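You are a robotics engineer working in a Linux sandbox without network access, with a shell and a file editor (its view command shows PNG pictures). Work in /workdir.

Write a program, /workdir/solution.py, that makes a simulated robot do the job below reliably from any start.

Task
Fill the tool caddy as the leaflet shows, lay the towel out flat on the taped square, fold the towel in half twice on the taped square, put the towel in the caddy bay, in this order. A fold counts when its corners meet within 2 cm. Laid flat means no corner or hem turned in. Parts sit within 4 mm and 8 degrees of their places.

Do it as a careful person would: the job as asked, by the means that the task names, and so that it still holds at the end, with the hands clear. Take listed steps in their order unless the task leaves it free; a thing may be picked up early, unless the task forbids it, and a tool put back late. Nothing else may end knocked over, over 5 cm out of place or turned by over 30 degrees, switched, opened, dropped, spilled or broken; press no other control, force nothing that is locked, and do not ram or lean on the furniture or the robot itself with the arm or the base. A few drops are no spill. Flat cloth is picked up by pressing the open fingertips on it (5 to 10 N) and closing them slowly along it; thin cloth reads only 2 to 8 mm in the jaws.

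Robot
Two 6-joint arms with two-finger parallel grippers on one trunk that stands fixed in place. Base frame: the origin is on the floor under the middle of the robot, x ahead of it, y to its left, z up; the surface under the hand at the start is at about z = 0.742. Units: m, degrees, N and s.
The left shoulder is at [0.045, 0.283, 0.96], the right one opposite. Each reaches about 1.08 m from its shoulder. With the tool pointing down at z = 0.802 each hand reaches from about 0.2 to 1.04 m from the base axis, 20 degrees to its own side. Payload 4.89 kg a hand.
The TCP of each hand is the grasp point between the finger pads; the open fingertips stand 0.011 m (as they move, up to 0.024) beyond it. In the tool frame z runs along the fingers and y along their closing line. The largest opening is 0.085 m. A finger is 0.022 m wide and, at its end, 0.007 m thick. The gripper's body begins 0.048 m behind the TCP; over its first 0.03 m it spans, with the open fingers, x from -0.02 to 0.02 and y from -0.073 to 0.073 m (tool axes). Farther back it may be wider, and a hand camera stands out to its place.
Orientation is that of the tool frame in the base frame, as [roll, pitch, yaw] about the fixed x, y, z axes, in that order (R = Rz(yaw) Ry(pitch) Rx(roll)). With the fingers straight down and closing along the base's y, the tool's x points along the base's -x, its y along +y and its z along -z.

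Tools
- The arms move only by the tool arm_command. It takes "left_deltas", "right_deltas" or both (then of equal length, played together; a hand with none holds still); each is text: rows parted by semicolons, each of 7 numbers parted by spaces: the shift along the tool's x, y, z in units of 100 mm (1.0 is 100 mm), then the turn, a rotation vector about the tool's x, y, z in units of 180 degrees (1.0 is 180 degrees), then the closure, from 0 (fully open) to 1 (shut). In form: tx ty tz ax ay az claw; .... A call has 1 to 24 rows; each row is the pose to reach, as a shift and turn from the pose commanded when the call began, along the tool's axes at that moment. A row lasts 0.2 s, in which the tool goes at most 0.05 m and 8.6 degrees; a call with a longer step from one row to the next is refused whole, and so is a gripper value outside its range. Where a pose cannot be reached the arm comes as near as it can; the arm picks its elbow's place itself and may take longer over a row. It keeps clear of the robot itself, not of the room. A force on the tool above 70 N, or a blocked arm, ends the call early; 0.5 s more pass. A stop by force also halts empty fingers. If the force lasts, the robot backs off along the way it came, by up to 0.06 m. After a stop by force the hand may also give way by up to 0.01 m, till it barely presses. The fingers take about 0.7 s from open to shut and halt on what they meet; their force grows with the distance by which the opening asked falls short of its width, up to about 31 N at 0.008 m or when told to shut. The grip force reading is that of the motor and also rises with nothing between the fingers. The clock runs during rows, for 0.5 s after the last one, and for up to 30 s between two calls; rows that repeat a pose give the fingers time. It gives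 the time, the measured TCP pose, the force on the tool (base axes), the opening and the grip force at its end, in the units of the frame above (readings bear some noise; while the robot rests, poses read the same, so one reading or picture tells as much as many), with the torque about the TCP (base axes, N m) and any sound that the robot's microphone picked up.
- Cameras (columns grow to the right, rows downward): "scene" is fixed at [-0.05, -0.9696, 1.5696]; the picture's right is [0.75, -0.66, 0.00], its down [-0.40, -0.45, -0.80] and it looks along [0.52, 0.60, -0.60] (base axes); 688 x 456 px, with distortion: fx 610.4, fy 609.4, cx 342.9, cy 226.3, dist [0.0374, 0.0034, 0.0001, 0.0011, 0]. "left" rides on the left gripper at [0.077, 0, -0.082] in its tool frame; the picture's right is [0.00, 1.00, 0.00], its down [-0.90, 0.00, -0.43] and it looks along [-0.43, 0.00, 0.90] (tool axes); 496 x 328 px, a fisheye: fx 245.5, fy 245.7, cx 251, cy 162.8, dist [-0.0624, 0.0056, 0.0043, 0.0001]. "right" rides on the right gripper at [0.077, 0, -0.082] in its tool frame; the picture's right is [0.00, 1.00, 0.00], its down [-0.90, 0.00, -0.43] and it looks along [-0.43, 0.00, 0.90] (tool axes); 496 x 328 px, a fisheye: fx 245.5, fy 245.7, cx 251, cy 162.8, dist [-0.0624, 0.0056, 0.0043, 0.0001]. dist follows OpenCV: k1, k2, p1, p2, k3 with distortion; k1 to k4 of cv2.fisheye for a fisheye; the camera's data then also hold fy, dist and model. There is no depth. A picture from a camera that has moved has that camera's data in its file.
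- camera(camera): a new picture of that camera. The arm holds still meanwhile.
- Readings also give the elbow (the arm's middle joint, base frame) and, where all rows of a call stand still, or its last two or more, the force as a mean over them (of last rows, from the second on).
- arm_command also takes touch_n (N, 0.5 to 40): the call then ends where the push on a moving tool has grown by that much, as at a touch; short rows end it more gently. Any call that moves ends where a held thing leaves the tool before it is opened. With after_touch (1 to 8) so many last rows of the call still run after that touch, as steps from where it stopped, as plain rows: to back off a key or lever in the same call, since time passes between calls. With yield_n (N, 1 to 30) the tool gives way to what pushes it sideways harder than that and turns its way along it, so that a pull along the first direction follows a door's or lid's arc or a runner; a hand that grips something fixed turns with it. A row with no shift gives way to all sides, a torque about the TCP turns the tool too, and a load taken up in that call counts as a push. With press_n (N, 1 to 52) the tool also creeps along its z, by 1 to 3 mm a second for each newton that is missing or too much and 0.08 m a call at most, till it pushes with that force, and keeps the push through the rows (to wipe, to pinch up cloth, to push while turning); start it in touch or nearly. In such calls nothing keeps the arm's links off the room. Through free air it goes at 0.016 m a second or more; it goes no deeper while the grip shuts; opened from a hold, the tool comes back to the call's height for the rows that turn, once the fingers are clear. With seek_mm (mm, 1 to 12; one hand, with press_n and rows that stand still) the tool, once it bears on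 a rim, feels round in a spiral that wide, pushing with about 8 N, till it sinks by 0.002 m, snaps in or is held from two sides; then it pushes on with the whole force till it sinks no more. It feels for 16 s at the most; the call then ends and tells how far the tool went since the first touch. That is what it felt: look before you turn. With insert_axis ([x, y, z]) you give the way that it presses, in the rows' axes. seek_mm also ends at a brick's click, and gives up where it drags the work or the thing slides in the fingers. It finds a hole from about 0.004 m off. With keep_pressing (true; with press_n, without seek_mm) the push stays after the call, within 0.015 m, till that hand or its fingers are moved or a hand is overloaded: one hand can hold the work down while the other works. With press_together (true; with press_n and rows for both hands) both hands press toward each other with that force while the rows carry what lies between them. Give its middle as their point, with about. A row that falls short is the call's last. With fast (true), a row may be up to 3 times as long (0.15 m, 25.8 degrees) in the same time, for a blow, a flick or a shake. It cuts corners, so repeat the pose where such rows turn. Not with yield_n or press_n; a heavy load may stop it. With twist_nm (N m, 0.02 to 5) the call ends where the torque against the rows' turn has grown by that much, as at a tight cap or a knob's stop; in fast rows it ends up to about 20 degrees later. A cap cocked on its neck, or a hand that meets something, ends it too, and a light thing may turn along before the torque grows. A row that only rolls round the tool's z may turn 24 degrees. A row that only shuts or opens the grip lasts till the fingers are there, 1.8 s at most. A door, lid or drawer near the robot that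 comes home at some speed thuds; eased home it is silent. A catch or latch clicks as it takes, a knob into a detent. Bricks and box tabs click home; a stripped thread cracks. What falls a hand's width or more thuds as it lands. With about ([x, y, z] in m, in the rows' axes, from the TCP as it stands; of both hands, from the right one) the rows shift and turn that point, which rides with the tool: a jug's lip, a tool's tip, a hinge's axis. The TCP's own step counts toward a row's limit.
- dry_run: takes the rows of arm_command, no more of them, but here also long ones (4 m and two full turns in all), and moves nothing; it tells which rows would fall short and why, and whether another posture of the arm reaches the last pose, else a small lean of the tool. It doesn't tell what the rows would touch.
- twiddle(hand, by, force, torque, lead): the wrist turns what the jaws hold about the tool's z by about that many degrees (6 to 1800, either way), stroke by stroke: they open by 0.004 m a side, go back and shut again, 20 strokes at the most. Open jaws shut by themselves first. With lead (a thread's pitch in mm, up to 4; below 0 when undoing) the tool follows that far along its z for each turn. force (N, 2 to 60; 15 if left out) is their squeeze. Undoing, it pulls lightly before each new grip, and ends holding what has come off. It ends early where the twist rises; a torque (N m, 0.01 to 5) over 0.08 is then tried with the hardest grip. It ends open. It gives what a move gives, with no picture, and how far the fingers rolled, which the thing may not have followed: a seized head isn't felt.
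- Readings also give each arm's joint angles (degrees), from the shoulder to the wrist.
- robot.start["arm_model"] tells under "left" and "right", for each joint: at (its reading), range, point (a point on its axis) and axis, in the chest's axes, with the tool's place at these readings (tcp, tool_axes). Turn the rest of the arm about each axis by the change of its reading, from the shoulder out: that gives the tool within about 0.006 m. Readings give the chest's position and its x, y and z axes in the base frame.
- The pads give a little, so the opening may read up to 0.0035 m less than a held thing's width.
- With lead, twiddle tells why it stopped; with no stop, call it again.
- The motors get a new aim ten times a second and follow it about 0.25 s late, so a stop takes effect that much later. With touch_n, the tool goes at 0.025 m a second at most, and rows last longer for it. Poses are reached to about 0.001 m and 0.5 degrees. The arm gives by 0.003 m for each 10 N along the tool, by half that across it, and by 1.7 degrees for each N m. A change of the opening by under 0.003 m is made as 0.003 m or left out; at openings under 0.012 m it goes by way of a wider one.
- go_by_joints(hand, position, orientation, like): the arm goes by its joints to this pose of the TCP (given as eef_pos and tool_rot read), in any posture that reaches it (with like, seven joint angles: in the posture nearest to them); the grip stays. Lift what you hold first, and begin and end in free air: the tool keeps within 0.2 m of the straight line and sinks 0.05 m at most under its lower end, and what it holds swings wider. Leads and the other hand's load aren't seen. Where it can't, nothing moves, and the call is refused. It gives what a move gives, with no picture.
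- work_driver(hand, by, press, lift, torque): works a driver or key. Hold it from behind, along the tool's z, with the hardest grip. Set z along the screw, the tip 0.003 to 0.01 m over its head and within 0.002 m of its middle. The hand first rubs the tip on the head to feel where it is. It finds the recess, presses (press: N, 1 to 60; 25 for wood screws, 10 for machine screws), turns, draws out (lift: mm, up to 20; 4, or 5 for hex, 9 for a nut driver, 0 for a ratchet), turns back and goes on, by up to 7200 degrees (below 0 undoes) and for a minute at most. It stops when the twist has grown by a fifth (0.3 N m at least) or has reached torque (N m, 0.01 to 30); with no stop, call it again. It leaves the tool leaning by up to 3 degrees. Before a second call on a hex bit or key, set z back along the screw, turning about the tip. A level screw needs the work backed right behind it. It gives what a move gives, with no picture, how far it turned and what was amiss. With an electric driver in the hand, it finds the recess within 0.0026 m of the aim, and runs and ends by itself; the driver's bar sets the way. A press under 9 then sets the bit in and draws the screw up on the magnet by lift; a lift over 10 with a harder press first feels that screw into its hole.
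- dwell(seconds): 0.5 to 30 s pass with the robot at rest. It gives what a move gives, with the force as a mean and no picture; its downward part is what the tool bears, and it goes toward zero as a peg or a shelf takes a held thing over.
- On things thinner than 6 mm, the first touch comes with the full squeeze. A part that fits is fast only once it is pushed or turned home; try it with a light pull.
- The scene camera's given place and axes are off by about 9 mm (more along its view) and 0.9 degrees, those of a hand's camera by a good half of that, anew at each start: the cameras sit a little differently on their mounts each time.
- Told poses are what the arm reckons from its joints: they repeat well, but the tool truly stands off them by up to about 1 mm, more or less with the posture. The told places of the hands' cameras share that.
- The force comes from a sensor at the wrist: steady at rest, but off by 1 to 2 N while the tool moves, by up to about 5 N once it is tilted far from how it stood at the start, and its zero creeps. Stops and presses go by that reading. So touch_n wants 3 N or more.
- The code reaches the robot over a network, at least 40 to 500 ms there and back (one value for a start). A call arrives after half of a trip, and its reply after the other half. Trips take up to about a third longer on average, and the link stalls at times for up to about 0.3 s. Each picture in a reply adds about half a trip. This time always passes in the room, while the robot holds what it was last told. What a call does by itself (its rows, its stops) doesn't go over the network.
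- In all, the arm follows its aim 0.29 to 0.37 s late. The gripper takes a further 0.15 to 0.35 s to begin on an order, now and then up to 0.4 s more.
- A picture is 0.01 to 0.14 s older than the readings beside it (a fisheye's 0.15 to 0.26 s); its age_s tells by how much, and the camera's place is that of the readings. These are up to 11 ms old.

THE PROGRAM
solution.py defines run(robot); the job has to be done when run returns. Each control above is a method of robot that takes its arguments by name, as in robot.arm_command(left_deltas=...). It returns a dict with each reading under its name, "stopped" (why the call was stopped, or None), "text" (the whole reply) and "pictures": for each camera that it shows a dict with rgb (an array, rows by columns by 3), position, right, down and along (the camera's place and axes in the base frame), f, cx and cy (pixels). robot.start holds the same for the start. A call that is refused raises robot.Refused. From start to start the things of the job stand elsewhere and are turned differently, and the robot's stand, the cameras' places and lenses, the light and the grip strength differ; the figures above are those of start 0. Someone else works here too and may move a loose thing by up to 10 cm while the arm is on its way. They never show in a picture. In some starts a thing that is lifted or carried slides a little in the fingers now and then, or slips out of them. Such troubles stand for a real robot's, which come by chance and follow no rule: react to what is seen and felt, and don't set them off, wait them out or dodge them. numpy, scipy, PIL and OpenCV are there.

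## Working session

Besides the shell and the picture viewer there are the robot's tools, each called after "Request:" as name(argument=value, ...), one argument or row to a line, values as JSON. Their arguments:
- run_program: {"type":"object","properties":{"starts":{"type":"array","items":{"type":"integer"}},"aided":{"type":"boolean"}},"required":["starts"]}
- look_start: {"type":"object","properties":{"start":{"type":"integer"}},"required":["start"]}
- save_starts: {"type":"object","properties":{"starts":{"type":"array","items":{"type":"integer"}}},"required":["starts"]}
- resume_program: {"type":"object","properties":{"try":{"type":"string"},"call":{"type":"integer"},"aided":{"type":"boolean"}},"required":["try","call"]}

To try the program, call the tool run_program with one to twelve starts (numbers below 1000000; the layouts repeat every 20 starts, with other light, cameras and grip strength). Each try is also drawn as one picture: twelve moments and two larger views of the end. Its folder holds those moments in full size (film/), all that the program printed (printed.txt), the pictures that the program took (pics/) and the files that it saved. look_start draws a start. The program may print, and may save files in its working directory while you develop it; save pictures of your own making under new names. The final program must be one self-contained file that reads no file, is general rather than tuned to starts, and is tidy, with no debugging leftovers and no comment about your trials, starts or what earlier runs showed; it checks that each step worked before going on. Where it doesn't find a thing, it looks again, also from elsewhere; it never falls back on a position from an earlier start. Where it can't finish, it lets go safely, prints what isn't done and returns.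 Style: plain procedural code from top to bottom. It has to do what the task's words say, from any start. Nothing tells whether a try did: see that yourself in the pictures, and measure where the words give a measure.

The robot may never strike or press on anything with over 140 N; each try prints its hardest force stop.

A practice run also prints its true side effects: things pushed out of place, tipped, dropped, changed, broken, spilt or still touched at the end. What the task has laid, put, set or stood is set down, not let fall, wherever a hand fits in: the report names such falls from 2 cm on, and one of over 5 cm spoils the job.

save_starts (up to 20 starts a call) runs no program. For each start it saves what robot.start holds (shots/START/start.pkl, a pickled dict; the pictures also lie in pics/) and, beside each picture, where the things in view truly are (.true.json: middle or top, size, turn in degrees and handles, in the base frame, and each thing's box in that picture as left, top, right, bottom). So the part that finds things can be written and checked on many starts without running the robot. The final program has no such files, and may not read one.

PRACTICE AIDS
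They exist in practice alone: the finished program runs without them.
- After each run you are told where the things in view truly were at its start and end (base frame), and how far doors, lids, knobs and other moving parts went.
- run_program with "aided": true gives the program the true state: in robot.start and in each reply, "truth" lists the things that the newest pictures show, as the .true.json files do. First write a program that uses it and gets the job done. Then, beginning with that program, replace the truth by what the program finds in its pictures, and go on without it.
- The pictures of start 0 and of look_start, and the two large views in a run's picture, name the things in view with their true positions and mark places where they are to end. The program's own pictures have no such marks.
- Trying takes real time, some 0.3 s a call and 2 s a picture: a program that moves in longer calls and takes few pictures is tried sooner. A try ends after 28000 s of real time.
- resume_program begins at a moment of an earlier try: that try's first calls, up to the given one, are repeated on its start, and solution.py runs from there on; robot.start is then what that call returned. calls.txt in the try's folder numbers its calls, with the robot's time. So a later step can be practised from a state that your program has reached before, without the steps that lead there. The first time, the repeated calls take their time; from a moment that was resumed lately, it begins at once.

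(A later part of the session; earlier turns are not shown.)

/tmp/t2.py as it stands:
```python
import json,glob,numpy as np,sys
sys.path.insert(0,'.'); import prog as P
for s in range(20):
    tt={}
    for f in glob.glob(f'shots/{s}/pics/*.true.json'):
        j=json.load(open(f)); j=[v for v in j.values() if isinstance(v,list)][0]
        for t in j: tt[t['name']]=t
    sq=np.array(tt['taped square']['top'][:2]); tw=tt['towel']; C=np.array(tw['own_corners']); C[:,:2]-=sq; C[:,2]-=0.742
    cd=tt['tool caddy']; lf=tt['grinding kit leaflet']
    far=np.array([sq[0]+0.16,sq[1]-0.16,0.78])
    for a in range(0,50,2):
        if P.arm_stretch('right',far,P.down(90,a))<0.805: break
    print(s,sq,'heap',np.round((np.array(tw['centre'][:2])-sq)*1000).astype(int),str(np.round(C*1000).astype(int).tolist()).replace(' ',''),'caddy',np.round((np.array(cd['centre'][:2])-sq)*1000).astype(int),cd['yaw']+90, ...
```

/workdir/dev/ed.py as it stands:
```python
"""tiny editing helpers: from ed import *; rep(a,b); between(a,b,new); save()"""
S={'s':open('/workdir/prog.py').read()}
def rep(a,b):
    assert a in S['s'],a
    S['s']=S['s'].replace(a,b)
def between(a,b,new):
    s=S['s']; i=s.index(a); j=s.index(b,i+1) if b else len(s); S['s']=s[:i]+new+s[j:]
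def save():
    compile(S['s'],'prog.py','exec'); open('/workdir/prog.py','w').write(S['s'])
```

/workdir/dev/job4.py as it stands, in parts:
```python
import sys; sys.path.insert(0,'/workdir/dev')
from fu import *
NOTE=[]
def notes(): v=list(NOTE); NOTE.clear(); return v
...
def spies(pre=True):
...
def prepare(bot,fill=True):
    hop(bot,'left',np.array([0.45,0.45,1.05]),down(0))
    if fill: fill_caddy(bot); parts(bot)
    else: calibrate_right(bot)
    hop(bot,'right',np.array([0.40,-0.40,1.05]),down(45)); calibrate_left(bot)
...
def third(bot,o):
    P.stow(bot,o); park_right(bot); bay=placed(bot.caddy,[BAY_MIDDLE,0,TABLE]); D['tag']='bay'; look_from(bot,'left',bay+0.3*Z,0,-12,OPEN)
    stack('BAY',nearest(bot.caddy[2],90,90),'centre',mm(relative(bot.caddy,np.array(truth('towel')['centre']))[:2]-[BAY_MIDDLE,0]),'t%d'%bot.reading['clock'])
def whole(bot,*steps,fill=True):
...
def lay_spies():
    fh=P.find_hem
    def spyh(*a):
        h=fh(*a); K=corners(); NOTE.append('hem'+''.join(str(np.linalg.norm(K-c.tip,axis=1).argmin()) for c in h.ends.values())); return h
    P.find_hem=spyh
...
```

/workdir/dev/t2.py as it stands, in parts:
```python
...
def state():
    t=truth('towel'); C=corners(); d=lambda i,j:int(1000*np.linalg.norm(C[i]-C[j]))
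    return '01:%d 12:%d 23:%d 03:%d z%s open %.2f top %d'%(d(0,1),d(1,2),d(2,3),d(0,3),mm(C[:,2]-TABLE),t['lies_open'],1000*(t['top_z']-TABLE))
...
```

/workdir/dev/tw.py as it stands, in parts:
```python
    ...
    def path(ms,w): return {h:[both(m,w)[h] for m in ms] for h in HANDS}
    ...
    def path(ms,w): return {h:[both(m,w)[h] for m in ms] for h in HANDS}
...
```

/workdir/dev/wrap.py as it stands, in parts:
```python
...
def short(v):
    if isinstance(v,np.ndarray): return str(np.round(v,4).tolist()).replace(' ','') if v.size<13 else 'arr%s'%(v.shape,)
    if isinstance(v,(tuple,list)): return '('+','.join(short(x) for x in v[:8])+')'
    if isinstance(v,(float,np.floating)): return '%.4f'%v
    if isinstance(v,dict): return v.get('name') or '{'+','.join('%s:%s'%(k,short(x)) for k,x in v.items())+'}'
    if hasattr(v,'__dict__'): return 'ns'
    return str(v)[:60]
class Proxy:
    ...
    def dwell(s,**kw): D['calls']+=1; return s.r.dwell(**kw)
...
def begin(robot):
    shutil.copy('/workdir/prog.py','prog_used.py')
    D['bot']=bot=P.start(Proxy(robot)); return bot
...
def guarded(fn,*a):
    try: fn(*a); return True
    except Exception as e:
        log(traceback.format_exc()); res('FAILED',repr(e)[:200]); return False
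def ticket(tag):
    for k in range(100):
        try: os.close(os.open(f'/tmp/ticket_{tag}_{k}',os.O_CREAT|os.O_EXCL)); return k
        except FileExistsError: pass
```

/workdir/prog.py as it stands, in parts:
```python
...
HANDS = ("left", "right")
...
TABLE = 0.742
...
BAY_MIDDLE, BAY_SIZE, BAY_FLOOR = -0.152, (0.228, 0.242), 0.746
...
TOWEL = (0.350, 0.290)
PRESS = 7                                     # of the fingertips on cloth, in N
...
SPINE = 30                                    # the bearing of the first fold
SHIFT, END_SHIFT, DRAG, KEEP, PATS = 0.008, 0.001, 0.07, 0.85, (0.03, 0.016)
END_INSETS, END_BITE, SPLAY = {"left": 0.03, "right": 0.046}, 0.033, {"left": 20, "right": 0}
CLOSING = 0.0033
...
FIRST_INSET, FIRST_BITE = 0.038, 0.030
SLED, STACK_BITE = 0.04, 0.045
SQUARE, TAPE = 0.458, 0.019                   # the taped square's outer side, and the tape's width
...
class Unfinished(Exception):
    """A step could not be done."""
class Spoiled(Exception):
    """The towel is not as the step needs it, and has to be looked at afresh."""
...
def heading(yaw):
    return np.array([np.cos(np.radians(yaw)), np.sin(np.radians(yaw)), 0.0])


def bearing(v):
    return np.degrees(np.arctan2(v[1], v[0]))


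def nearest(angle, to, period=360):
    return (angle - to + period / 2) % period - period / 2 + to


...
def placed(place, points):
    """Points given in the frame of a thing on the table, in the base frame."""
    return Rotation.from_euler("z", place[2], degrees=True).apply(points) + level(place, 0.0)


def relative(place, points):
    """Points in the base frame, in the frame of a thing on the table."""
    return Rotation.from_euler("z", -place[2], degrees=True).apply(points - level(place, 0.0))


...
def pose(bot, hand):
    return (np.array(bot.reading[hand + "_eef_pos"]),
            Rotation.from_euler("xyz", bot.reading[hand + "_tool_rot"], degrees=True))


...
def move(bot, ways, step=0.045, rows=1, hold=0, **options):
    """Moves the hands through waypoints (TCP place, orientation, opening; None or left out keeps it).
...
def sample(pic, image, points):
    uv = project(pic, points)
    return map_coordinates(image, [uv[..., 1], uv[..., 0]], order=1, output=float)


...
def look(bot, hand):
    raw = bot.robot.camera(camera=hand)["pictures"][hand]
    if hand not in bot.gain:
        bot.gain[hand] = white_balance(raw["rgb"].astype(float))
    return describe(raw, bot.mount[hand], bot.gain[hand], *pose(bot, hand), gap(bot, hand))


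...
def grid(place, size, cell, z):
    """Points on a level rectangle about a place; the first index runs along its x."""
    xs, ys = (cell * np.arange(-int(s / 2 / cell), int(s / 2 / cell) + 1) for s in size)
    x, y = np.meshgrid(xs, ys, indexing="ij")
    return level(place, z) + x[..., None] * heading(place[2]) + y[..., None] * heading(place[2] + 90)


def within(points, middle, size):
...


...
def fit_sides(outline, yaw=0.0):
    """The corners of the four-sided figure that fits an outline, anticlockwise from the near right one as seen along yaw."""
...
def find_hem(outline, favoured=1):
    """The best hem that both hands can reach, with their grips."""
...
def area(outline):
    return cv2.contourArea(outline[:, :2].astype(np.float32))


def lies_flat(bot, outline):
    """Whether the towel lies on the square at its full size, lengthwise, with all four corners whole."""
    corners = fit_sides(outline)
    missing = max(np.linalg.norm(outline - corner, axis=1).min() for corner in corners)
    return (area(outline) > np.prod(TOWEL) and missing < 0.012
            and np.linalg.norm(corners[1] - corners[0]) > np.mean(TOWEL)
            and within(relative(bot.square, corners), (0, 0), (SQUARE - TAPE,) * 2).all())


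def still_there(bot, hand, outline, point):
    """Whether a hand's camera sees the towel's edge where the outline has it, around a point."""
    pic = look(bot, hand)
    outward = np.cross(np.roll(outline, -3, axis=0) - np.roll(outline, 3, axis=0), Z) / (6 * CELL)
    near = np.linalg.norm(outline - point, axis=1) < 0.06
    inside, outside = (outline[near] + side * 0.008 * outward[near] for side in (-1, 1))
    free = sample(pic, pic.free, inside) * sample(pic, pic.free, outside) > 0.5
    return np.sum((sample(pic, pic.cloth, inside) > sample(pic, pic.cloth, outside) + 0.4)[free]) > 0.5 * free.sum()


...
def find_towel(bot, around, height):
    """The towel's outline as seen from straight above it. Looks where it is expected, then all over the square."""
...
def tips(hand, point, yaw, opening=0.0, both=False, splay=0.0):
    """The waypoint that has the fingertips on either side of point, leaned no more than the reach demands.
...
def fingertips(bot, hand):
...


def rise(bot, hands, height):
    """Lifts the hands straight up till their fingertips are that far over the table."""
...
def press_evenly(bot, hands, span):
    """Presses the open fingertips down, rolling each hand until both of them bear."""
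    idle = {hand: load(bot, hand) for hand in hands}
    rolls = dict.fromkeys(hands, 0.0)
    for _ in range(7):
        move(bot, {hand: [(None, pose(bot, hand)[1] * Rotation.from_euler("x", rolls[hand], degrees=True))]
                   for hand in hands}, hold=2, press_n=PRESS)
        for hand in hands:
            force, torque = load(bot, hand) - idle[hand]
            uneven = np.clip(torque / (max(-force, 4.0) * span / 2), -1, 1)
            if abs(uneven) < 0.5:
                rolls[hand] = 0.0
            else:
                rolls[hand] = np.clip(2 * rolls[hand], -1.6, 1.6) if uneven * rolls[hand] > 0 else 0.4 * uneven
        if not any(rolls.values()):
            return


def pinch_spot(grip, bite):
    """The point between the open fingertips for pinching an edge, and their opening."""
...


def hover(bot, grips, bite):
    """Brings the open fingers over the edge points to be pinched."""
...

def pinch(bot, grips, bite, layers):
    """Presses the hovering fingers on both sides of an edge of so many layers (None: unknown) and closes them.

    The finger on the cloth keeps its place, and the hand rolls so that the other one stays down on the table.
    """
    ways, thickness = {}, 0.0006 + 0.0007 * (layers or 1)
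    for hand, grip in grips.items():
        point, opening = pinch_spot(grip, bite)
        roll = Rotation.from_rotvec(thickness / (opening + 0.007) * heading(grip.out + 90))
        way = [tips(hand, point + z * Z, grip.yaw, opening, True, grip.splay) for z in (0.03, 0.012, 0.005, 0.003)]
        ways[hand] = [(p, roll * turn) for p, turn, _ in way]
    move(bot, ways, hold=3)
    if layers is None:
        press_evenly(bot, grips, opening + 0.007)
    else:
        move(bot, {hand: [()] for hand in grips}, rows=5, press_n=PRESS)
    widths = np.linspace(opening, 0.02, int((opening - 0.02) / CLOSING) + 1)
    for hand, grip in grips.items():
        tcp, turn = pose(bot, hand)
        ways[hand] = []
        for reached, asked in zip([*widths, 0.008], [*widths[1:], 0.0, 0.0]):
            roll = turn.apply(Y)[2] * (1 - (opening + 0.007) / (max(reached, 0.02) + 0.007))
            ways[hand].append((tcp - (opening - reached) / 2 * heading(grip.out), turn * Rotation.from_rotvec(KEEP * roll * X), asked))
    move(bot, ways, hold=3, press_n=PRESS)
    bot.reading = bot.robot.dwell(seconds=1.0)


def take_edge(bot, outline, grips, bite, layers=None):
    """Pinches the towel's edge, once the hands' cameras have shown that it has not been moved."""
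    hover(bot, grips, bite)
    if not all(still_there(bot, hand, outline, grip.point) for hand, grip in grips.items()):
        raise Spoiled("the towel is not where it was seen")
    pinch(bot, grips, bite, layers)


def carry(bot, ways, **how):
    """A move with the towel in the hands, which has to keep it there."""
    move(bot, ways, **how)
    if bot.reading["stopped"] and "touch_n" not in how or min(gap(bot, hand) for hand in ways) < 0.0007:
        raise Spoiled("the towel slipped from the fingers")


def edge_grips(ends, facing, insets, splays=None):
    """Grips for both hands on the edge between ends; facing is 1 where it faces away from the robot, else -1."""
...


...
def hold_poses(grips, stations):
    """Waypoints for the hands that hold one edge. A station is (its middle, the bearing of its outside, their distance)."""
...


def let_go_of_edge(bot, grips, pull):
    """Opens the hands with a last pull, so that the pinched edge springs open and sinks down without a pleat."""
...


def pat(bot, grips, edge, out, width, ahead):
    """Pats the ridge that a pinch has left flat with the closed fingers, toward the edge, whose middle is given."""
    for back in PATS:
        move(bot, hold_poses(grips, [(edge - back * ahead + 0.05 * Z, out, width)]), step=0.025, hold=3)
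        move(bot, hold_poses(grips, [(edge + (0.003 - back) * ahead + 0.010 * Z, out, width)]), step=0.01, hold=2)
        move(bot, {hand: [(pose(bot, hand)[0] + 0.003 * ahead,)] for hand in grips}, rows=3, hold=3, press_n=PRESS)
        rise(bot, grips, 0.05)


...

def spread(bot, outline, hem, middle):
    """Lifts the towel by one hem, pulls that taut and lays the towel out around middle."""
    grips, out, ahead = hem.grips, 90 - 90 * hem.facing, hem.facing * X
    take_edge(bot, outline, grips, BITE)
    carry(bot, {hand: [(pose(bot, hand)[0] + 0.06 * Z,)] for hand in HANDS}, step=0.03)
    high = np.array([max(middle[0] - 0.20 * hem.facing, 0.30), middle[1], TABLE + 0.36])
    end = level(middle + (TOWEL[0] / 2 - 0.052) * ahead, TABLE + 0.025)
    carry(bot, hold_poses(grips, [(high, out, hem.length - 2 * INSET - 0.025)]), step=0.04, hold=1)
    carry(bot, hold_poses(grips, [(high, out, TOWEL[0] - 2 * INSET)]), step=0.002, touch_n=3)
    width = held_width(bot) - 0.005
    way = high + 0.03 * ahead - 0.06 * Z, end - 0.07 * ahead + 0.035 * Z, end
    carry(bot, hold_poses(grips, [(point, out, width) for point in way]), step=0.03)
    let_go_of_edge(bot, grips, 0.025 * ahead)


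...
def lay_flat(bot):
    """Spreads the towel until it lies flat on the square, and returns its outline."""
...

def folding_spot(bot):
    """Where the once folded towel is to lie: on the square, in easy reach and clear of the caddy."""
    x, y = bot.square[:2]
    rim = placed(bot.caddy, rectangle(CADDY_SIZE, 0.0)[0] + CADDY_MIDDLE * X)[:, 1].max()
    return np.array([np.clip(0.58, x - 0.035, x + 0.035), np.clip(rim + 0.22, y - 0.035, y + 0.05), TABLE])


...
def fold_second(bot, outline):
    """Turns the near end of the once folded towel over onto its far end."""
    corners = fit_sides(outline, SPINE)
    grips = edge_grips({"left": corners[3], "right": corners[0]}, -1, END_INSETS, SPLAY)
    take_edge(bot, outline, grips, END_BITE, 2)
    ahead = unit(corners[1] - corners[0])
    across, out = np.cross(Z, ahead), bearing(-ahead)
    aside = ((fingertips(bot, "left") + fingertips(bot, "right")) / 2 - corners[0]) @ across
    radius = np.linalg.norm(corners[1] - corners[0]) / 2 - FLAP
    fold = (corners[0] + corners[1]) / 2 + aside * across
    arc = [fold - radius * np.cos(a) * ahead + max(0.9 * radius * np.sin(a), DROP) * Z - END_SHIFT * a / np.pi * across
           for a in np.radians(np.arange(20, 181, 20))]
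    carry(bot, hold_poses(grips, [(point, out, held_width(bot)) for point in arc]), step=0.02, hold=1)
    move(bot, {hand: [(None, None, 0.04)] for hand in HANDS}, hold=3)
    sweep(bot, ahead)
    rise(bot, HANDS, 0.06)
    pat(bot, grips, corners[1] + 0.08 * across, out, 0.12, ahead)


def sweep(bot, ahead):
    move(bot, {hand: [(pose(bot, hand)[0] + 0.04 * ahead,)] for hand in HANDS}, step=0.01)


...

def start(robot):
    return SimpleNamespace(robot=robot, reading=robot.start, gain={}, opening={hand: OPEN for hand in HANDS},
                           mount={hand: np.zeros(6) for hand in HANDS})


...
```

```bash
cd /workdir; cat > /tmp/e2.py <<'E'
import sys; sys.path.insert(0,'/workdir/dev')
from ed import *
between('def lies_flat(bot, outline):','def still_there','''def measure(outline, yaw):
    """The outline's corners, its sides along yaw and across it, and how far its hems and its corners fall short."""
    corners, points = fit_sides(outline, yaw), outline[:, :2].astype(np.float32)
    sides = np.linalg.norm(np.roll(corners, -1, axis=0) - corners, axis=1)
    dent = max(abs(cv2.pointPolygonTest(corners[:, :2].astype(np.float32), tuple(map(float, p)), True)) for p in points[::2])
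    return SimpleNamespace(corners=corners, along=sides[::2], across=sides[1::2], dent=dent,
                           blunt=max(np.linalg.norm((outline - corner)[:, :2], axis=1).min() for corner in corners))


def on_square(bot, corners):
    return within(relative(bot.square, corners), (0, 0), (SQUARE - TAPE,) * 2).all()


def lies_flat(bot, outline):
    """Whether the towel lies on the square at its full size, lengthwise, with straight hems and whole corners."""
    shape = measure(outline, 0)
    return (area(outline) > np.prod(TOWEL) and shape.blunt < 0.012 and shape.dent < 0.008
            and shape.along.min() > np.mean(TOWEL) and on_square(bot, shape.corners))


''')
between('def pinch(bot, grips, bite, layers):','def take_edge','''def touch_down(bot, grips, bite, thickness):
    """Lowers the hovering fingers to either side of an edge, rolled so that the inner one is thickness higher."""
    ways = {}
    for hand, grip in grips.items():
        point, opening = pinch_spot(grip, bite)
        roll = Rotation.from_rotvec(thickness / (opening + 0.007) * heading(grip.out + 90))
        way = [tips(hand, point + z * Z, grip.yaw, opening, True, grip.splay) for z in (0.03, 0.012, 0.005, 0.003)]
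        ways[hand] = [(p, roll * turn) for p, turn, _ in way]
    move(bot, ways, hold=3)


def pinch(bot, grips, bite, layers):
    """Presses the hovering fingers on both sides of an edge of so many layers (None: unknown) and closes them.

    The finger on the cloth keeps its place, and the hand rolls so that the other one stays down on the table.
    """
    opening, press = bite + 0.016, 9 if layers == 4 else PRESS
    touch_down(bot, grips, bite, 0.0006 + 0.0007 * (layers or 1))
    if layers is None:
        press_evenly(bot, grips, opening + 0.007)
    else:
        move(bot, {hand: [()] for hand in grips}, rows=5, press_n=press)
    widths, ways = np.linspace(opening, 0.02, int((opening - 0.02) / CLOSING) + 1), {hand: [] for hand in grips}
    for hand, grip in grips.items():
        tcp, turn = pose(bot, hand)
        for reached, asked in zip([*widths, 0.008], [*widths[1:], 0.0, 0.0]):
            roll = turn.apply(Y)[2] * (1 - (opening + 0.007) / (max(reached, 0.02) + 0.007))
            ways[hand].append((tcp - (opening - reached) / 2 * heading(grip.out), turn * Rotation.from_rotvec(KEEP * roll * X), asked))
    move(bot, ways, hold=3, press_n=press)
    bot.reading = bot.robot.dwell(seconds=1.0)


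''')
between('def take_edge','def carry(bot, ways','''def reach_edge(bot, outline, grips, bite):
    """Brings the fingers over the towel's edge and makes sure that it has not been moved meanwhile."""
    hover(bot, grips, bite)
    if not all(still_there(bot, hand, outline, grip.point) for hand, grip in grips.items()):
        raise Spoiled("the towel is not where it was seen")


def take_edge(bot, outline, grips, bite, layers=None):
    reach_edge(bot, outline, grips, bite)
    pinch(bot, grips, bite, layers)


''')
rep('def pat(bot, grips, edge, out, width, ahead):','def pat(bot, grips, edge, out, width, ahead, backs=(0.03, 0.016)):')
rep('for back in PATS:','for back in backs:')
rep('SHIFT, END_SHIFT, DRAG, KEEP, PATS = 0.008, 0.001, 0.07, 0.85, (0.03, 0.016)','SHIFT, END_SHIFT, DRAG, KEEP = 0.008, 0.0, 0.07, 0.85')
rep('SLED, STACK_BITE = 0.04, 0.045','STACK_INSET, STACK_BITE = 0.075, 0.056')
rep('def spread(bot, outline, hem, middle):','''def draw_out(bot, outline, grips):
    """Drags both ends of a hem outward under a fingertip each, from beneath any fold that lies on them."""
    reach_edge(bot, outline, grips, 0.009)
    touch_down(bot, grips, 0.009, 0.0)
    move(bot, {hand: [()] for hand in grips}, rows=4, press_n=4)
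    move(bot, {hand: [(pose(bot, hand)[0] + 0.045 * heading(grip.out),)] for hand, grip in grips.items()}, step=0.005, press_n=4)
    rise(bot, grips, 0.07)


def pat_corners(bot, outline):
    """Pats down the two near corners, which may still curl up from lying in the heap."""
    corners = fit_sides(outline)
    grips = edge_grips({"left": corners[3], "right": corners[0]}, -1, dict.fromkeys(HANDS, 0.015))
    reach_edge(bot, outline, grips, 0.03)
    out = grips["left"].out
    pat(bot, grips, (corners[0] + corners[3]) / 2, out, TOWEL[1] - 0.03, heading(out))


def spread(bot, outline, hem, middle):''')
between('    for _ in range(7):\n        if lies_flat','def folding_spot','''    for _ in range(7):
        if lies_flat(bot, outline):
            pat_corners(bot, outline)
            return find_towel(bot, middle, 0.48)
        if area(outline) < 0.9 * np.prod(TOWEL):
            draw_out(bot, outline, find_hem(outline, favoured).grips)
            outline = find_towel(bot, outline.mean(axis=0) + 0.02 * X, 0.38)
        hem = find_hem(outline, favoured)
        spread(bot, outline, hem, middle)
        outline, favoured = find_towel(bot, middle, 0.48), -hem.facing
    raise Unfinished("the towel could not be laid flat")


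''')
rep('''    sweep(bot, ahead)
''','''    move(bot, {hand: [(pose(bot, hand)[0] + 0.04 * ahead,)] for hand in HANDS}, step=0.01)
''')
between('def sweep(bot, ahead):','def start(robot)','''def layer_left_behind(bot, grip):
    """Whether the left camera sees cloth on the table where the lifted edge lay."""
    pic = look(bot, "left")
    zone = grid((*(grip.point - 0.04 * heading(grip.out) - 0.035 * heading(grip.out + 90))[:2], grip.out), (0.02, 0.04), 0.002, TABLE)
    free = sample(pic, pic.free, zone)
    return np.sum(sample(pic, pic.cloth, zone) * free) / (free.sum() + 1)


def stow(bot, outline):
    """Lifts the folded towel by its four hems and lays it into the bay."""
    corners = fit_sides(outline, SPINE)
    first, out = bearing(corners[2] - corners[1]) - 90, nearest(bot.caddy[2], 0, 90)
    grips = {"left": SimpleNamespace(point=corners[1] + STACK_INSET * heading(first + 90), out=first, side=0, splay=0, yaw=first - 90)}
    take_edge(bot, outline, grips, STACK_BITE, 4)
    tip, back, ahead, hang = fingertips(bot, "left"), -heading(first), heading(out), TOWEL[1] / 2 - STACK_BITE
    carry(bot, hold_poses(grips, [(tip + 0.04 * Z + 0.01 * back, first, 0), (tip + 0.07 * Z + 0.035 * back, first, 0)]), step=0.02, hold=3)
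    layer_left_behind(bot, grips["left"])
    bay = placed(bot.caddy, [BAY_MIDDLE, 0, BAY_FLOOR]) - (TOWEL[0] / 4 - STACK_INSET) * heading(out + 90)
    foot, end = bay - TOWEL[1] / 4 * ahead, bay + (TOWEL[1] / 4 - STACK_BITE) * ahead
    carry(bot, hold_poses(grips, [(tip + hang * (Z + 0.6 * back), first, 0), (tip + hang * (Z + 0.6 * back) + 0.07 * Z, first, 0),
                                  (foot + (hang + 0.07) * Z, out, 0)]), step=0.025, hold=3)
    way = foot + (hang + 0.01) * Z, foot + hang * (0.55 * ahead + 0.75 * Z), end + 0.025 * Z
    carry(bot, hold_poses(grips, [(point, out, 0) for point in way]), step=0.015, hold=2)
    let_go_of_edge(bot, grips, 0.02 * ahead)
    pat(bot, grips, end + (STACK_BITE + 0.01) * ahead - (STACK_INSET - 0.02) * heading(out + 90), out, 0, ahead, (0.045, 0.03, 0.016))


''')
save()
E
python3 /tmp/e2.py; cat >> dev/job4.py <<'E'
def more_spies():
    ll=P.layer_left_behind
    def spyl(bot,g):
        D['tag']='lifted'; v=ll(bot,g); NOTE.append('left%.2f z%d'%(v,1000*(corners()[1][2]-TABLE))); return v
    P.layer_left_behind=spyl
    pc=P.pat_corners
    def spyc(bot,o):
        pc(bot,o); NOTE.append('patted')
    P.pat_corners=spyc
def flat(bot,fill=False,pre=False):
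    lay_spies(); spies(pre); more_spies(); prepare(bot,fill); o=P.lay_flat(bot); res('flat',state().split(' ',4)[4],*notes())
    K=corners(); q=fit_sides(o); D['order']=[int(np.linalg.norm(K-c,axis=1).argmin()) for c in q[[0,3,2,1]]]
    if D['order']!=[0,1,2,3]: res('order',D['order'])
    return o
E
sed -i "s/stack('BAY',nearest(bot.caddy\[2\],90,90)/stack('BAY',nearest(bot.caddy[2],0,90)/" dev/job4.py
cat > solution.py <<'E'
import sys; sys.path.insert(0,'/workdir/dev')
from job4 import *
def job(bot):
    res(ticket('y'))
    o=flat(bot)
    for step in (first,second,third):
        if o is not None: o=step(bot,o)
def run(robot):
    guarded(job,begin(robot))
E
python3 -c "import solution"
```

```text
(no output)
```

Request:
run_program(
  starts=[402,422,442,462,407,427,447,406,426,420,423,411],
  aided=true,
)

```text
start 402: the program ran to its end; ended at 250 s after 134 calls; force stops 0; side effects: none; picture: runs/049_start402/film.png
truly, at the start (base frame, m): tool caddy middle [0.447, -0.068, 0.756], turned -161.0 degrees; agate mortar middle [0.327, -0.325, 0.761], turned -90.0 degrees; brass sieve middle [0.4, -0.325, 0.76], turned -90.0 degrees; agate pestle middle [0.458, -0.325, 0.783], turned -90.0 degrees; powder brush middle [0.509, -0.325, 0.797], turned -90.0 degrees; micro spatula middle [0.56, -0.325, 0.802], turned -90.0 degrees; towel middle [0.4, 0.183, 0.759], its own corners [[0.331, 0.112, 0.743], [0.33, 0.197, 0.762], [0.423, 0.341, 0.743], [0.489, 0.111, 0.764]], 33% lying open; taped square top [0.5, 0.26, 0.742], turned -90.0 degrees; caddy bay top [0.435, -0.034, 0.746], turned -161.0 degrees; grinding kit leaflet middle [0.755, -0.2, 0.875], turned -98.0 degrees; white drying tray middle [0.44, -0.325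, 0.754], turned -90.0 degrees
truly, at the end (base frame, m): tool caddy middle [0.447, -0.068, 0.756], turned -161.0 degrees; agate mortar middle [0.327, -0.325, 0.761], turned -90.0 degrees; brass sieve middle [0.4, -0.325, 0.76], turned -90.0 degrees; powder brush middle [0.509, -0.325, 0.797], turned -90.0 degrees; micro spatula middle [0.56, -0.325, 0.802], turned -90.0 degrees; towel middle [0.523, 0.279, 0.744], its own corners [[0.444, 0.125, 0.743], [0.668, 0.286, 0.743], [0.69, 0.292, 0.748], [0.45, 0.131, 0.745]], 51% lying open; taped square top [0.5, 0.26, 0.742], turned -90.0 degrees; caddy bay top [0.435, -0.034, 0.746], turned -161.0 degrees

start 422: the program ran to its end; ended at 333 s after 170 calls; force stops 0; side effects: none; picture: runs/049_start422/film.png
truly, at the start (base frame, m): tool caddy middle [0.447, -0.068, 0.756], turned -161.0 degrees; agate mortar middle [0.327, -0.325, 0.761], turned -90.0 degrees; brass sieve middle [0.4, -0.325, 0.76], turned -90.0 degrees; agate pestle middle [0.458, -0.325, 0.783], turned -90.0 degrees; powder brush middle [0.509, -0.325, 0.797], turned -90.0 degrees; micro spatula middle [0.56, -0.325, 0.802], turned -90.0 degrees; towel middle [0.4, 0.183, 0.759], its own corners [[0.331, 0.112, 0.743], [0.33, 0.197, 0.762], [0.423, 0.341, 0.743], [0.489, 0.111, 0.764]], 33% lying open; taped square top [0.5, 0.26, 0.742], turned -90.0 degrees; caddy bay top [0.435, -0.034, 0.746], turned -161.0 degrees; grinding kit leaflet middle [0.755, -0.2, 0.875], turned -98.0 degrees; white drying tray middle [0.44, -0.325, 0.754], turned -90.0 degrees
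truly, at the end (base frame, m): tool caddy middle [0.447, -0.068, 0.756], turned -161.0 degrees; agate mortar middle [0.327, -0.325, 0.761], turned -90.0 degrees; brass sieve middle [0.4, -0.325, 0.76], turned -90.0 degrees; agate pestle middle [0.458, -0.325, 0.783], turned -90.0 degrees; powder brush middle [0.509, -0.325, 0.797], turned -90.0 degrees; micro spatula middle [0.56, -0.325, 0.802], turned -90.0 degrees; towel middle [0.489, 0.283, 0.745], its own corners [[0.355, 0.127, 0.743], [0.325, 0.383, 0.767], [0.654, 0.438, 0.754], [0.668, 0.155, 0.752]], 90% lying open; taped square top [0.5, 0.26, 0.742], turned -90.0 degrees; caddy bay top [0.435, -0.034, 0.746], turned -161.0 degrees; white drying tray middle [0.44, -0.325, 0.754], turned -90.0 degrees; grinding kit leaflet middle [0.755, -0.2, 0.875], turned -98.0 degrees

start 442: the program ran to its end; ended at 363 s after 176 calls; force stops 0; side effects: none; picture: runs/049_start442/film.png
truly, at the start (base frame, m): tool caddy middle [0.447, -0.068, 0.756], turned -161.0 degrees; agate mortar middle [0.327, -0.325, 0.761], turned -90.0 degrees; brass sieve middle [0.4, -0.325, 0.76], turned -90.0 degrees; agate pestle middle [0.458, -0.325, 0.783], turned -90.0 degrees; powder brush middle [0.509, -0.325, 0.797], turned -90.0 degrees; micro spatula middle [0.56, -0.325, 0.802], turned -90.0 degrees; towel middle [0.4, 0.183, 0.759], its own corners [[0.331, 0.112, 0.743], [0.33, 0.197, 0.762], [0.423, 0.341, 0.743], [0.489, 0.111, 0.764]], 33% lying open; taped square top [0.5, 0.26, 0.742], turned -90.0 degrees; caddy bay top [0.435, -0.034, 0.746], turned -161.0 degrees; grinding kit leaflet middle [0.755, -0.2, 0.875], turned -98.0 degrees; white drying tray middle [0.44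, -0.325, 0.754], turned -90.0 degrees
truly, at the end (base frame, m): tool caddy middle [0.447, -0.068, 0.756], turned -161.0 degrees; agate mortar middle [0.327, -0.325, 0.761], turned -90.0 degrees; brass sieve middle [0.4, -0.325, 0.76], turned -90.0 degrees; agate pestle middle [0.458, -0.325, 0.783], turned -90.0 degrees; powder brush middle [0.509, -0.325, 0.797], turned -90.0 degrees; micro spatula middle [0.56, -0.325, 0.802], turned -90.0 degrees; towel middle [0.443, -0.03, 0.752], its own corners [[0.544, -0.074, 0.752], [0.534, -0.077, 0.747], [0.537, -0.073, 0.748], [0.547, -0.073, 0.751]], 25% lying open; taped square top [0.5, 0.26, 0.742], turned -90.0 degrees; caddy bay top [0.435, -0.034, 0.746], turned -161.0 degrees; white drying tray middle [0.44, -0.325, 0.754], turned -90.0 degrees; grinding kit leaflet middle [0.755, -0.2, 0.875], turned -98.0 degrees

start 462: the program ran to its end; ended at 364 s after 175 calls; force stops 0; side effects: none; picture: runs/049_start462/film.png
truly, at the start (base frame, m): tool caddy middle [0.447, -0.068, 0.756], turned -161.0 degrees; agate mortar middle [0.327, -0.325, 0.761], turned -90.0 degrees; brass sieve middle [0.4, -0.325, 0.76], turned -90.0 degrees; agate pestle middle [0.458, -0.325, 0.783], turned -90.0 degrees; powder brush middle [0.509, -0.325, 0.797], turned -90.0 degrees; micro spatula middle [0.56, -0.325, 0.802], turned -90.0 degrees; towel middle [0.4, 0.183, 0.759], its own corners [[0.331, 0.112, 0.743], [0.33, 0.197, 0.762], [0.423, 0.341, 0.743], [0.489, 0.111, 0.764]], 33% lying open; taped square top [0.5, 0.26, 0.742], turned -90.0 degrees; caddy bay top [0.435, -0.034, 0.746], turned -161.0 degrees; grinding kit leaflet middle [0.755, -0.2, 0.875], turned -98.0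 degrees; white drying tray middle [0.44, -0.325, 0.754], turned -90.0 degrees
truly, at the end (base frame, m): tool caddy middle [0.447, -0.068, 0.756], turned -161.0 degrees; agate mortar middle [0.327, -0.325, 0.761], turned -90.0 degrees; brass sieve middle [0.4, -0.325, 0.76], turned -90.0 degrees; agate pestle middle [0.458, -0.325, 0.783], turned -90.0 degrees; powder brush middle [0.509, -0.325, 0.797], turned -90.0 degrees; micro spatula middle [0.56, -0.325, 0.802], turned -90.0 degrees; towel middle [0.437, -0.033, 0.753], its own corners [[0.534, -0.086, 0.754], [0.534, -0.078, 0.747], [0.533, -0.053, 0.747], [0.531, -0.089, 0.749]], 25% lying open; taped square top [0.5, 0.26, 0.742], turned -90.0 degrees; caddy bay top [0.435, -0.034, 0.746], turned -161.0 degrees; white drying tray middle [0.44, -0.325, 0.754], turned -90.0 degrees; grinding kit leaflet middle [0.755, -0.2, 0.875], turned -98.0 degrees

start 407: the program ran to its end; ended at 368 s after 179 calls; force stops 0; side effects: none; picture: runs/049_start407/film.png
truly, at the start (base frame, m): tool caddy middle [0.609, -0.26, 0.756], turned -100.0 degrees; agate mortar middle [0.486, -0.478, 0.761], turned -88.0 degrees; brass sieve middle [0.559, -0.475, 0.76], turned -88.0 degrees; agate pestle middle [0.617, -0.473, 0.783], turned -88.0 degrees; powder brush middle [0.668, -0.471, 0.797], turned -88.0 degrees; micro spatula middle [0.719, -0.469, 0.802], turned -88.0 degrees; towel middle [0.59, 0.035, 0.759], its own corners [[0.546, -0.03, 0.743], [0.525, 0.073, 0.756], [0.586, 0.193, 0.744], [0.682, -0.026, 0.743]], 32% lying open; taped square top [0.65, 0.11, 0.742], turned -90.0 degrees; caddy bay top [0.573, -0.253, 0.746], turned -100.0 degrees; white drying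 tray middle [0.599, -0.474, 0.754], turned -88.0 degrees; grinding kit leaflet middle [0.918, -0.371, 0.875], turned -95.0 degrees
truly, at the end (base frame, m): tool caddy middle [0.609, -0.26, 0.756], turned -100.0 degrees; agate mortar middle [0.486, -0.478, 0.761], turned -88.0 degrees; brass sieve middle [0.559, -0.475, 0.76], turned -88.0 degrees; agate pestle middle [0.617, -0.473, 0.783], turned -88.0 degrees; powder brush middle [0.668, -0.471, 0.797], turned -88.0 degrees; micro spatula middle [0.719, -0.469, 0.802], turned -88.0 degrees; towel middle [0.649, 0.144, 0.744], its own corners [[0.512, -0.008, 0.743], [0.509, 0.277, 0.743], [0.789, 0.298, 0.743], [0.827, 0.013, 0.743]], 91% lying open; taped square top [0.65, 0.11, 0.742], turned -90.0 degrees; caddy bay top [0.573, -0.253, 0.746], turned -100.0 degrees; white drying tray middle [0.599, -0.474, 0.754], turned -88.0 degrees

start 427: the program ran to its end; ended at 344 s after 169 calls; force stops 0; side effects: none; picture: runs/049_start427/film.png
truly, at the start (base frame, m): tool caddy middle [0.609, -0.26, 0.756], turned -100.0 degrees; agate mortar middle [0.486, -0.478, 0.761], turned -88.0 degrees; brass sieve middle [0.559, -0.475, 0.76], turned -88.0 degrees; agate pestle middle [0.617, -0.473, 0.783], turned -88.0 degrees; powder brush middle [0.668, -0.471, 0.797], turned -88.0 degrees; micro spatula middle [0.719, -0.469, 0.802], turned -88.0 degrees; towel middle [0.59, 0.035, 0.759], its own corners [[0.546, -0.03, 0.743], [0.525, 0.073, 0.756], [0.586, 0.193, 0.744], [0.682, -0.026, 0.743]], 32% lying open; taped square top [0.65, 0.11, 0.742], turned -90.0 degrees; caddy bay top [0.573, -0.253, 0.746], turned -100.0 degrees; white drying tray middle [0.599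, -0.474, 0.754], turned -88.0 degrees; grinding kit leaflet middle [0.918, -0.371, 0.875], turned -95.0 degrees
truly, at the end (base frame, m): tool caddy middle [0.609, -0.26, 0.756], turned -100.0 degrees; agate mortar middle [0.486, -0.478, 0.761], turned -88.0 degrees; brass sieve middle [0.559, -0.475, 0.76], turned -88.0 degrees; agate pestle middle [0.617, -0.473, 0.783], turned -88.0 degrees; powder brush middle [0.668, -0.471, 0.797], turned -88.0 degrees; micro spatula middle [0.719, -0.469, 0.802], turned -88.0 degrees; towel middle [0.667, 0.131, 0.745], its own corners [[0.533, -0.024, 0.743], [0.523, 0.26, 0.743], [0.798, 0.284, 0.743], [0.821, 0.001, 0.743]], 86% lying open; taped square top [0.65, 0.11, 0.742], turned -90.0 degrees; caddy bay top [0.573, -0.253, 0.746], turned -100.0 degrees; white drying tray middle [0.599, -0.474, 0.754], turned -88.0 degrees

start 447: the program ran to its end; ended at 390 s after 188 calls; force stops 0; side effects: none; picture: runs/049_start447/film.png
truly, at the start (base frame, m): tool caddy middle [0.609, -0.26, 0.756], turned -100.0 degrees; agate mortar middle [0.486, -0.478, 0.761], turned -88.0 degrees; brass sieve middle [0.559, -0.475, 0.76], turned -88.0 degrees; agate pestle middle [0.617, -0.473, 0.783], turned -88.0 degrees; powder brush middle [0.668, -0.471, 0.797], turned -88.0 degrees; micro spatula middle [0.719, -0.469, 0.802], turned -88.0 degrees; towel middle [0.59, 0.035, 0.759], its own corners [[0.546, -0.03, 0.743], [0.525, 0.073, 0.756], [0.586, 0.193, 0.744], [0.682, -0.026, 0.743]], 32% lying open; taped square top [0.65, 0.11, 0.742], turned -90.0 degrees; caddy bay top [0.573, -0.253, 0.746], turned -100.0 degrees; white drying tray middle [0.599, -0.474, 0.754], turned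 -88.0 degrees
truly, at the end (base frame, m): tool caddy middle [0.609, -0.26, 0.756], turned -100.0 degrees; agate mortar middle [0.486, -0.478, 0.761], turned -88.0 degrees; brass sieve middle [0.559, -0.475, 0.76], turned -88.0 degrees; agate pestle middle [0.617, -0.473, 0.783], turned -88.0 degrees; powder brush middle [0.668, -0.471, 0.797], turned -88.0 degrees; micro spatula middle [0.719, -0.469, 0.802], turned -88.0 degrees; towel middle [0.576, -0.257, 0.752], its own corners [[0.631, -0.35, 0.754], [0.632, -0.337, 0.747], [0.637, -0.341, 0.748], [0.636, -0.344, 0.75]], 25% lying open; taped square top [0.65, 0.11, 0.742], turned -90.0 degrees; caddy bay top [0.573, -0.254, 0.746], turned -100.0 degrees; white drying tray middle [0.599, -0.474, 0.754], turned -88.0 degrees; grinding kit leaflet middle [0.918, -0.371, 0.875], turned -95.0 degrees

start 406: the program ran to its end; ended at 334 s after 171 calls; force stops 0; side effects: none; picture: runs/049_start406/film.png
truly, at the start (base frame, m): tool caddy middle [0.627, -0.119, 0.756], turned -92.0 degrees; agate mortar middle [0.485, -0.328, 0.761], turned -91.0 degrees; brass sieve middle [0.558, -0.329, 0.76], turned -91.0 degrees; agate pestle middle [0.616, -0.329, 0.783], turned -91.0 degrees; powder brush middle [0.667, -0.33, 0.797], turned -91.0 degrees; micro spatula middle [0.718, -0.33, 0.802], turned -91.0 degrees; towel middle [0.572, 0.261, 0.759], its own corners [[0.525, 0.195, 0.743], [0.511, 0.3, 0.743], [0.59, 0.402, 0.743], [0.658, 0.211, 0.743]], 32% lying open; taped square top [0.65, 0.26, 0.742], turned -90.0 degrees; caddy bay top [0.591, -0.117, 0.746], turned -92.0 degrees; white drying tray middle [0.598, -0.329, 0.754], turned -91.0 degrees; grinding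 kit leaflet middle [0.914, -0.254, 0.875], turned -93.0 degrees
truly, at the end (base frame, m): tool caddy middle [0.627, -0.119, 0.756], turned -92.0 degrees; agate mortar middle [0.485, -0.328, 0.761], turned -91.0 degrees; brass sieve middle [0.558, -0.329, 0.76], turned -91.0 degrees; agate pestle middle [0.616, -0.329, 0.783], turned -91.0 degrees; powder brush middle [0.667, -0.33, 0.797], turned -91.0 degrees; micro spatula middle [0.718, -0.33, 0.802], turned -91.0 degrees; towel middle [0.651, 0.289, 0.744], its own corners [[0.504, 0.145, 0.743], [0.513, 0.431, 0.743], [0.797, 0.432, 0.743], [0.786, 0.155, 0.743]], 86% lying open; taped square top [0.65, 0.26, 0.742], turned -90.0 degrees; caddy bay top [0.591, -0.117, 0.746], turned -92.0 degrees; white drying tray middle [0.598, -0.329, 0.754], turned -91.0 degrees

start 426: the program ran to its end; ended at 382 s after 178 calls; force stops 0; side effects: none; picture: runs/049_start426/film.png
truly, at the start (base frame, m): tool caddy middle [0.627, -0.119, 0.756], turned -92.0 degrees; agate mortar middle [0.485, -0.328, 0.761], turned -91.0 degrees; brass sieve middle [0.558, -0.329, 0.76], turned -91.0 degrees; agate pestle middle [0.616, -0.329, 0.783], turned -91.0 degrees; powder brush middle [0.667, -0.33, 0.797], turned -91.0 degrees; micro spatula middle [0.718, -0.33, 0.802], turned -91.0 degrees; towel middle [0.572, 0.261, 0.759], its own corners [[0.525, 0.195, 0.743], [0.511, 0.3, 0.743], [0.59, 0.402, 0.743], [0.658, 0.211, 0.743]], 32% lying open; taped square top [0.65, 0.26, 0.742], turned -90.0 degrees; caddy bay top [0.591, -0.117, 0.746], turned -92.0 degrees; grinding kit leaflet middle [0.914, -0.254, 0.875], turned -93.0 degrees; white drying tray middle [0.598, -0.329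, 0.754], turned -91.0 degrees
truly, at the end (base frame, m): tool caddy middle [0.627, -0.119, 0.756], turned -92.0 degrees; agate mortar middle [0.485, -0.328, 0.761], turned -91.0 degrees; brass sieve middle [0.558, -0.329, 0.76], turned -91.0 degrees; agate pestle middle [0.616, -0.329, 0.783], turned -91.0 degrees; powder brush middle [0.667, -0.33, 0.797], turned -91.0 degrees; micro spatula middle [0.718, -0.33, 0.802], turned -91.0 degrees; towel middle [0.588, -0.117, 0.752], its own corners [[0.654, -0.201, 0.756], [0.651, -0.2, 0.747], [0.665, -0.196, 0.747], [0.659, -0.203, 0.755]], 26% lying open; taped square top [0.65, 0.26, 0.742], turned -90.0 degrees; caddy bay top [0.591, -0.117, 0.746], turned -92.0 degrees; white drying tray middle [0.598, -0.329, 0.754], turned -91.0 degrees; grinding kit leaflet middle [0.914, -0.254, 0.875], turned -93.0 degrees

start 420: the program ran to its end; ended at 454 s after 232 calls; force stops 0; side effects: none; picture: runs/049_start420/film.png
truly, at the start (base frame, m): tool caddy middle [0.571, -0.225, 0.756], turned -93.0 degrees; agate mortar middle [0.483, -0.424, 0.761], turned -94.0 degrees; brass sieve middle [0.556, -0.428, 0.76], turned -94.0 degrees; agate pestle middle [0.613, -0.432, 0.783], turned -94.0 degrees; powder brush middle [0.664, -0.436, 0.797], turned -94.0 degrees; micro spatula middle [0.715, -0.439, 0.802], turned -94.0 degrees; towel middle [0.616, 0.095, 0.76], its own corners [[0.59, 0.02, 0.743], [0.549, 0.111, 0.743], [0.603, 0.226, 0.743], [0.725, 0.074, 0.743]], 30% lying open; taped square top [0.65, 0.16, 0.742], turned -90.0 degrees; caddy bay top [0.534, -0.223, 0.746], turned -93.0 degrees; white drying tray middle [0.595, -0.431, 0.754], turned -94.0 degrees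; grinding kit leaflet middle [0.891, -0.361, 0.875], turned -95.0 degrees
truly, at the end (base frame, m): tool caddy middle [0.571, -0.225, 0.756], turned -93.0 degrees; agate mortar middle [0.483, -0.424, 0.761], turned -94.0 degrees; brass sieve middle [0.556, -0.428, 0.76], turned -94.0 degrees; agate pestle middle [0.613, -0.432, 0.783], turned -94.0 degrees; powder brush middle [0.664, -0.436, 0.797], turned -94.0 degrees; micro spatula middle [0.715, -0.439, 0.802], turned -94.0 degrees; towel middle [0.535, -0.227, 0.754], its own corners [[0.618, -0.292, 0.747], [0.613, -0.304, 0.758], [0.594, -0.307, 0.757], [0.606, -0.303, 0.747]], 25% lying open; taped square top [0.65, 0.16, 0.742], turned -90.0 degrees; caddy bay top [0.534, -0.223, 0.746], turned -93.0 degrees; white drying tray middle [0.595, -0.431, 0.754], turned -94.0 degrees; grinding kit leaflet middle [0.891, -0.361, 0.875], turned -95.0 degrees

start 423: the program ran to its end; ended at 342 s after 179 calls; force stops 0; side effects: none; picture: runs/049_start423/film.png
truly, at the start (base frame, m): tool caddy middle [0.522, -0.098, 0.756], turned 178.0 degrees; agate mortar middle [0.377, -0.325, 0.761], turned -90.0 degrees; brass sieve middle [0.45, -0.325, 0.76], turned -90.0 degrees; agate pestle middle [0.508, -0.325, 0.783], turned -90.0 degrees; powder brush middle [0.559, -0.325, 0.797], turned -90.0 degrees; micro spatula middle [0.61, -0.325, 0.802], turned -90.0 degrees; towel middle [0.438, 0.155, 0.758], its own corners [[0.396, 0.101, 0.743], [0.373, 0.196, 0.757], [0.438, 0.306, 0.743], [0.537, 0.076, 0.743]], 32% lying open; taped square top [0.55, 0.26, 0.742], turned -90.0 degrees; caddy bay top [0.524, -0.061, 0.746], turned 178.0 degrees; grinding kit leaflet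 middle [0.825, -0.132, 0.875], turned -96.0 degrees; white drying tray middle [0.49, -0.325, 0.754], turned -90.0 degrees
truly, at the end (base frame, m): tool caddy middle [0.522, -0.098, 0.756], turned 178.0 degrees; agate mortar middle [0.377, -0.325, 0.761], turned -90.0 degrees; brass sieve middle [0.45, -0.325, 0.76], turned -90.0 degrees; agate pestle middle [0.508, -0.325, 0.783], turned -90.0 degrees; powder brush middle [0.559, -0.325, 0.797], turned -90.0 degrees; micro spatula middle [0.61, -0.325, 0.802], turned -90.0 degrees; towel middle [0.513, -0.065, 0.754], its own corners [[0.584, -0.153, 0.753], [0.56, -0.131, 0.747], [0.581, -0.121, 0.748], [0.585, -0.145, 0.747]], 25% lying open; taped square top [0.55, 0.26, 0.742], turned -90.0 degrees; caddy bay top [0.524, -0.062, 0.746], turned 178.0 degrees; grinding kit leaflet middle [0.825, -0.132, 0.875], turned -96.0 degrees; white drying tray middle [0.49, -0.325, 0.754], turned -90.0 degrees

start 411: the program ran to its end; ended at 332 s after 159 calls; force stops 0; side effects: none; picture: runs/049_start411/film.png
truly, at the start (base frame, m): tool caddy middle [0.515, -0.129, 0.756], turned -91.0 degrees; agate mortar middle [0.427, -0.325, 0.761], turned -90.0 degrees; brass sieve middle [0.5, -0.325, 0.76], turned -90.0 degrees; agate pestle middle [0.558, -0.325, 0.783], turned -90.0 degrees; powder brush middle [0.609, -0.325, 0.797], turned -90.0 degrees; micro spatula middle [0.66, -0.325, 0.802], turned -90.0 degrees; towel middle [0.481, 0.194, 0.756], its own corners [[0.422, 0.122, 0.743], [0.408, 0.22, 0.743], [0.466, 0.35, 0.743], [0.635, 0.174, 0.744]], 37% lying open; taped square top [0.6, 0.26, 0.742], turned -90.0 degrees; caddy bay top [0.479, -0.128, 0.746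], turned -91.0 degrees; white drying tray middle [0.54, -0.325, 0.754], turned -90.0 degrees; grinding kit leaflet middle [0.865, -0.227, 0.875], turned -89.0 degrees
truly, at the end (base frame, m): tool caddy middle [0.515, -0.129, 0.756], turned -91.0 degrees; agate mortar middle [0.427, -0.325, 0.761], turned -90.0 degrees; brass sieve middle [0.5, -0.325, 0.76], turned -90.0 degrees; agate pestle middle [0.558, -0.325, 0.783], turned -90.0 degrees; powder brush middle [0.609, -0.325, 0.797], turned -90.0 degrees; micro spatula middle [0.66, -0.325, 0.802], turned -90.0 degrees; towel middle [0.469, -0.124, 0.755], its own corners [[0.552, -0.209, 0.756], [0.532, -0.161, 0.747], [0.554, -0.189, 0.747], [0.559, -0.203, 0.752]], 25% lying open; taped square top [0.6, 0.26, 0.742], turned -90.0 degrees; caddy bay top [0.479, -0.128, 0.746], turned -91.0 degrees; white drying tray middle [0.54, -0.325, 0.754], turned -90.0 degrees; grinding kit leaflet middle [0.865, -0.227, 0.875], turned -89.0 degrees
```

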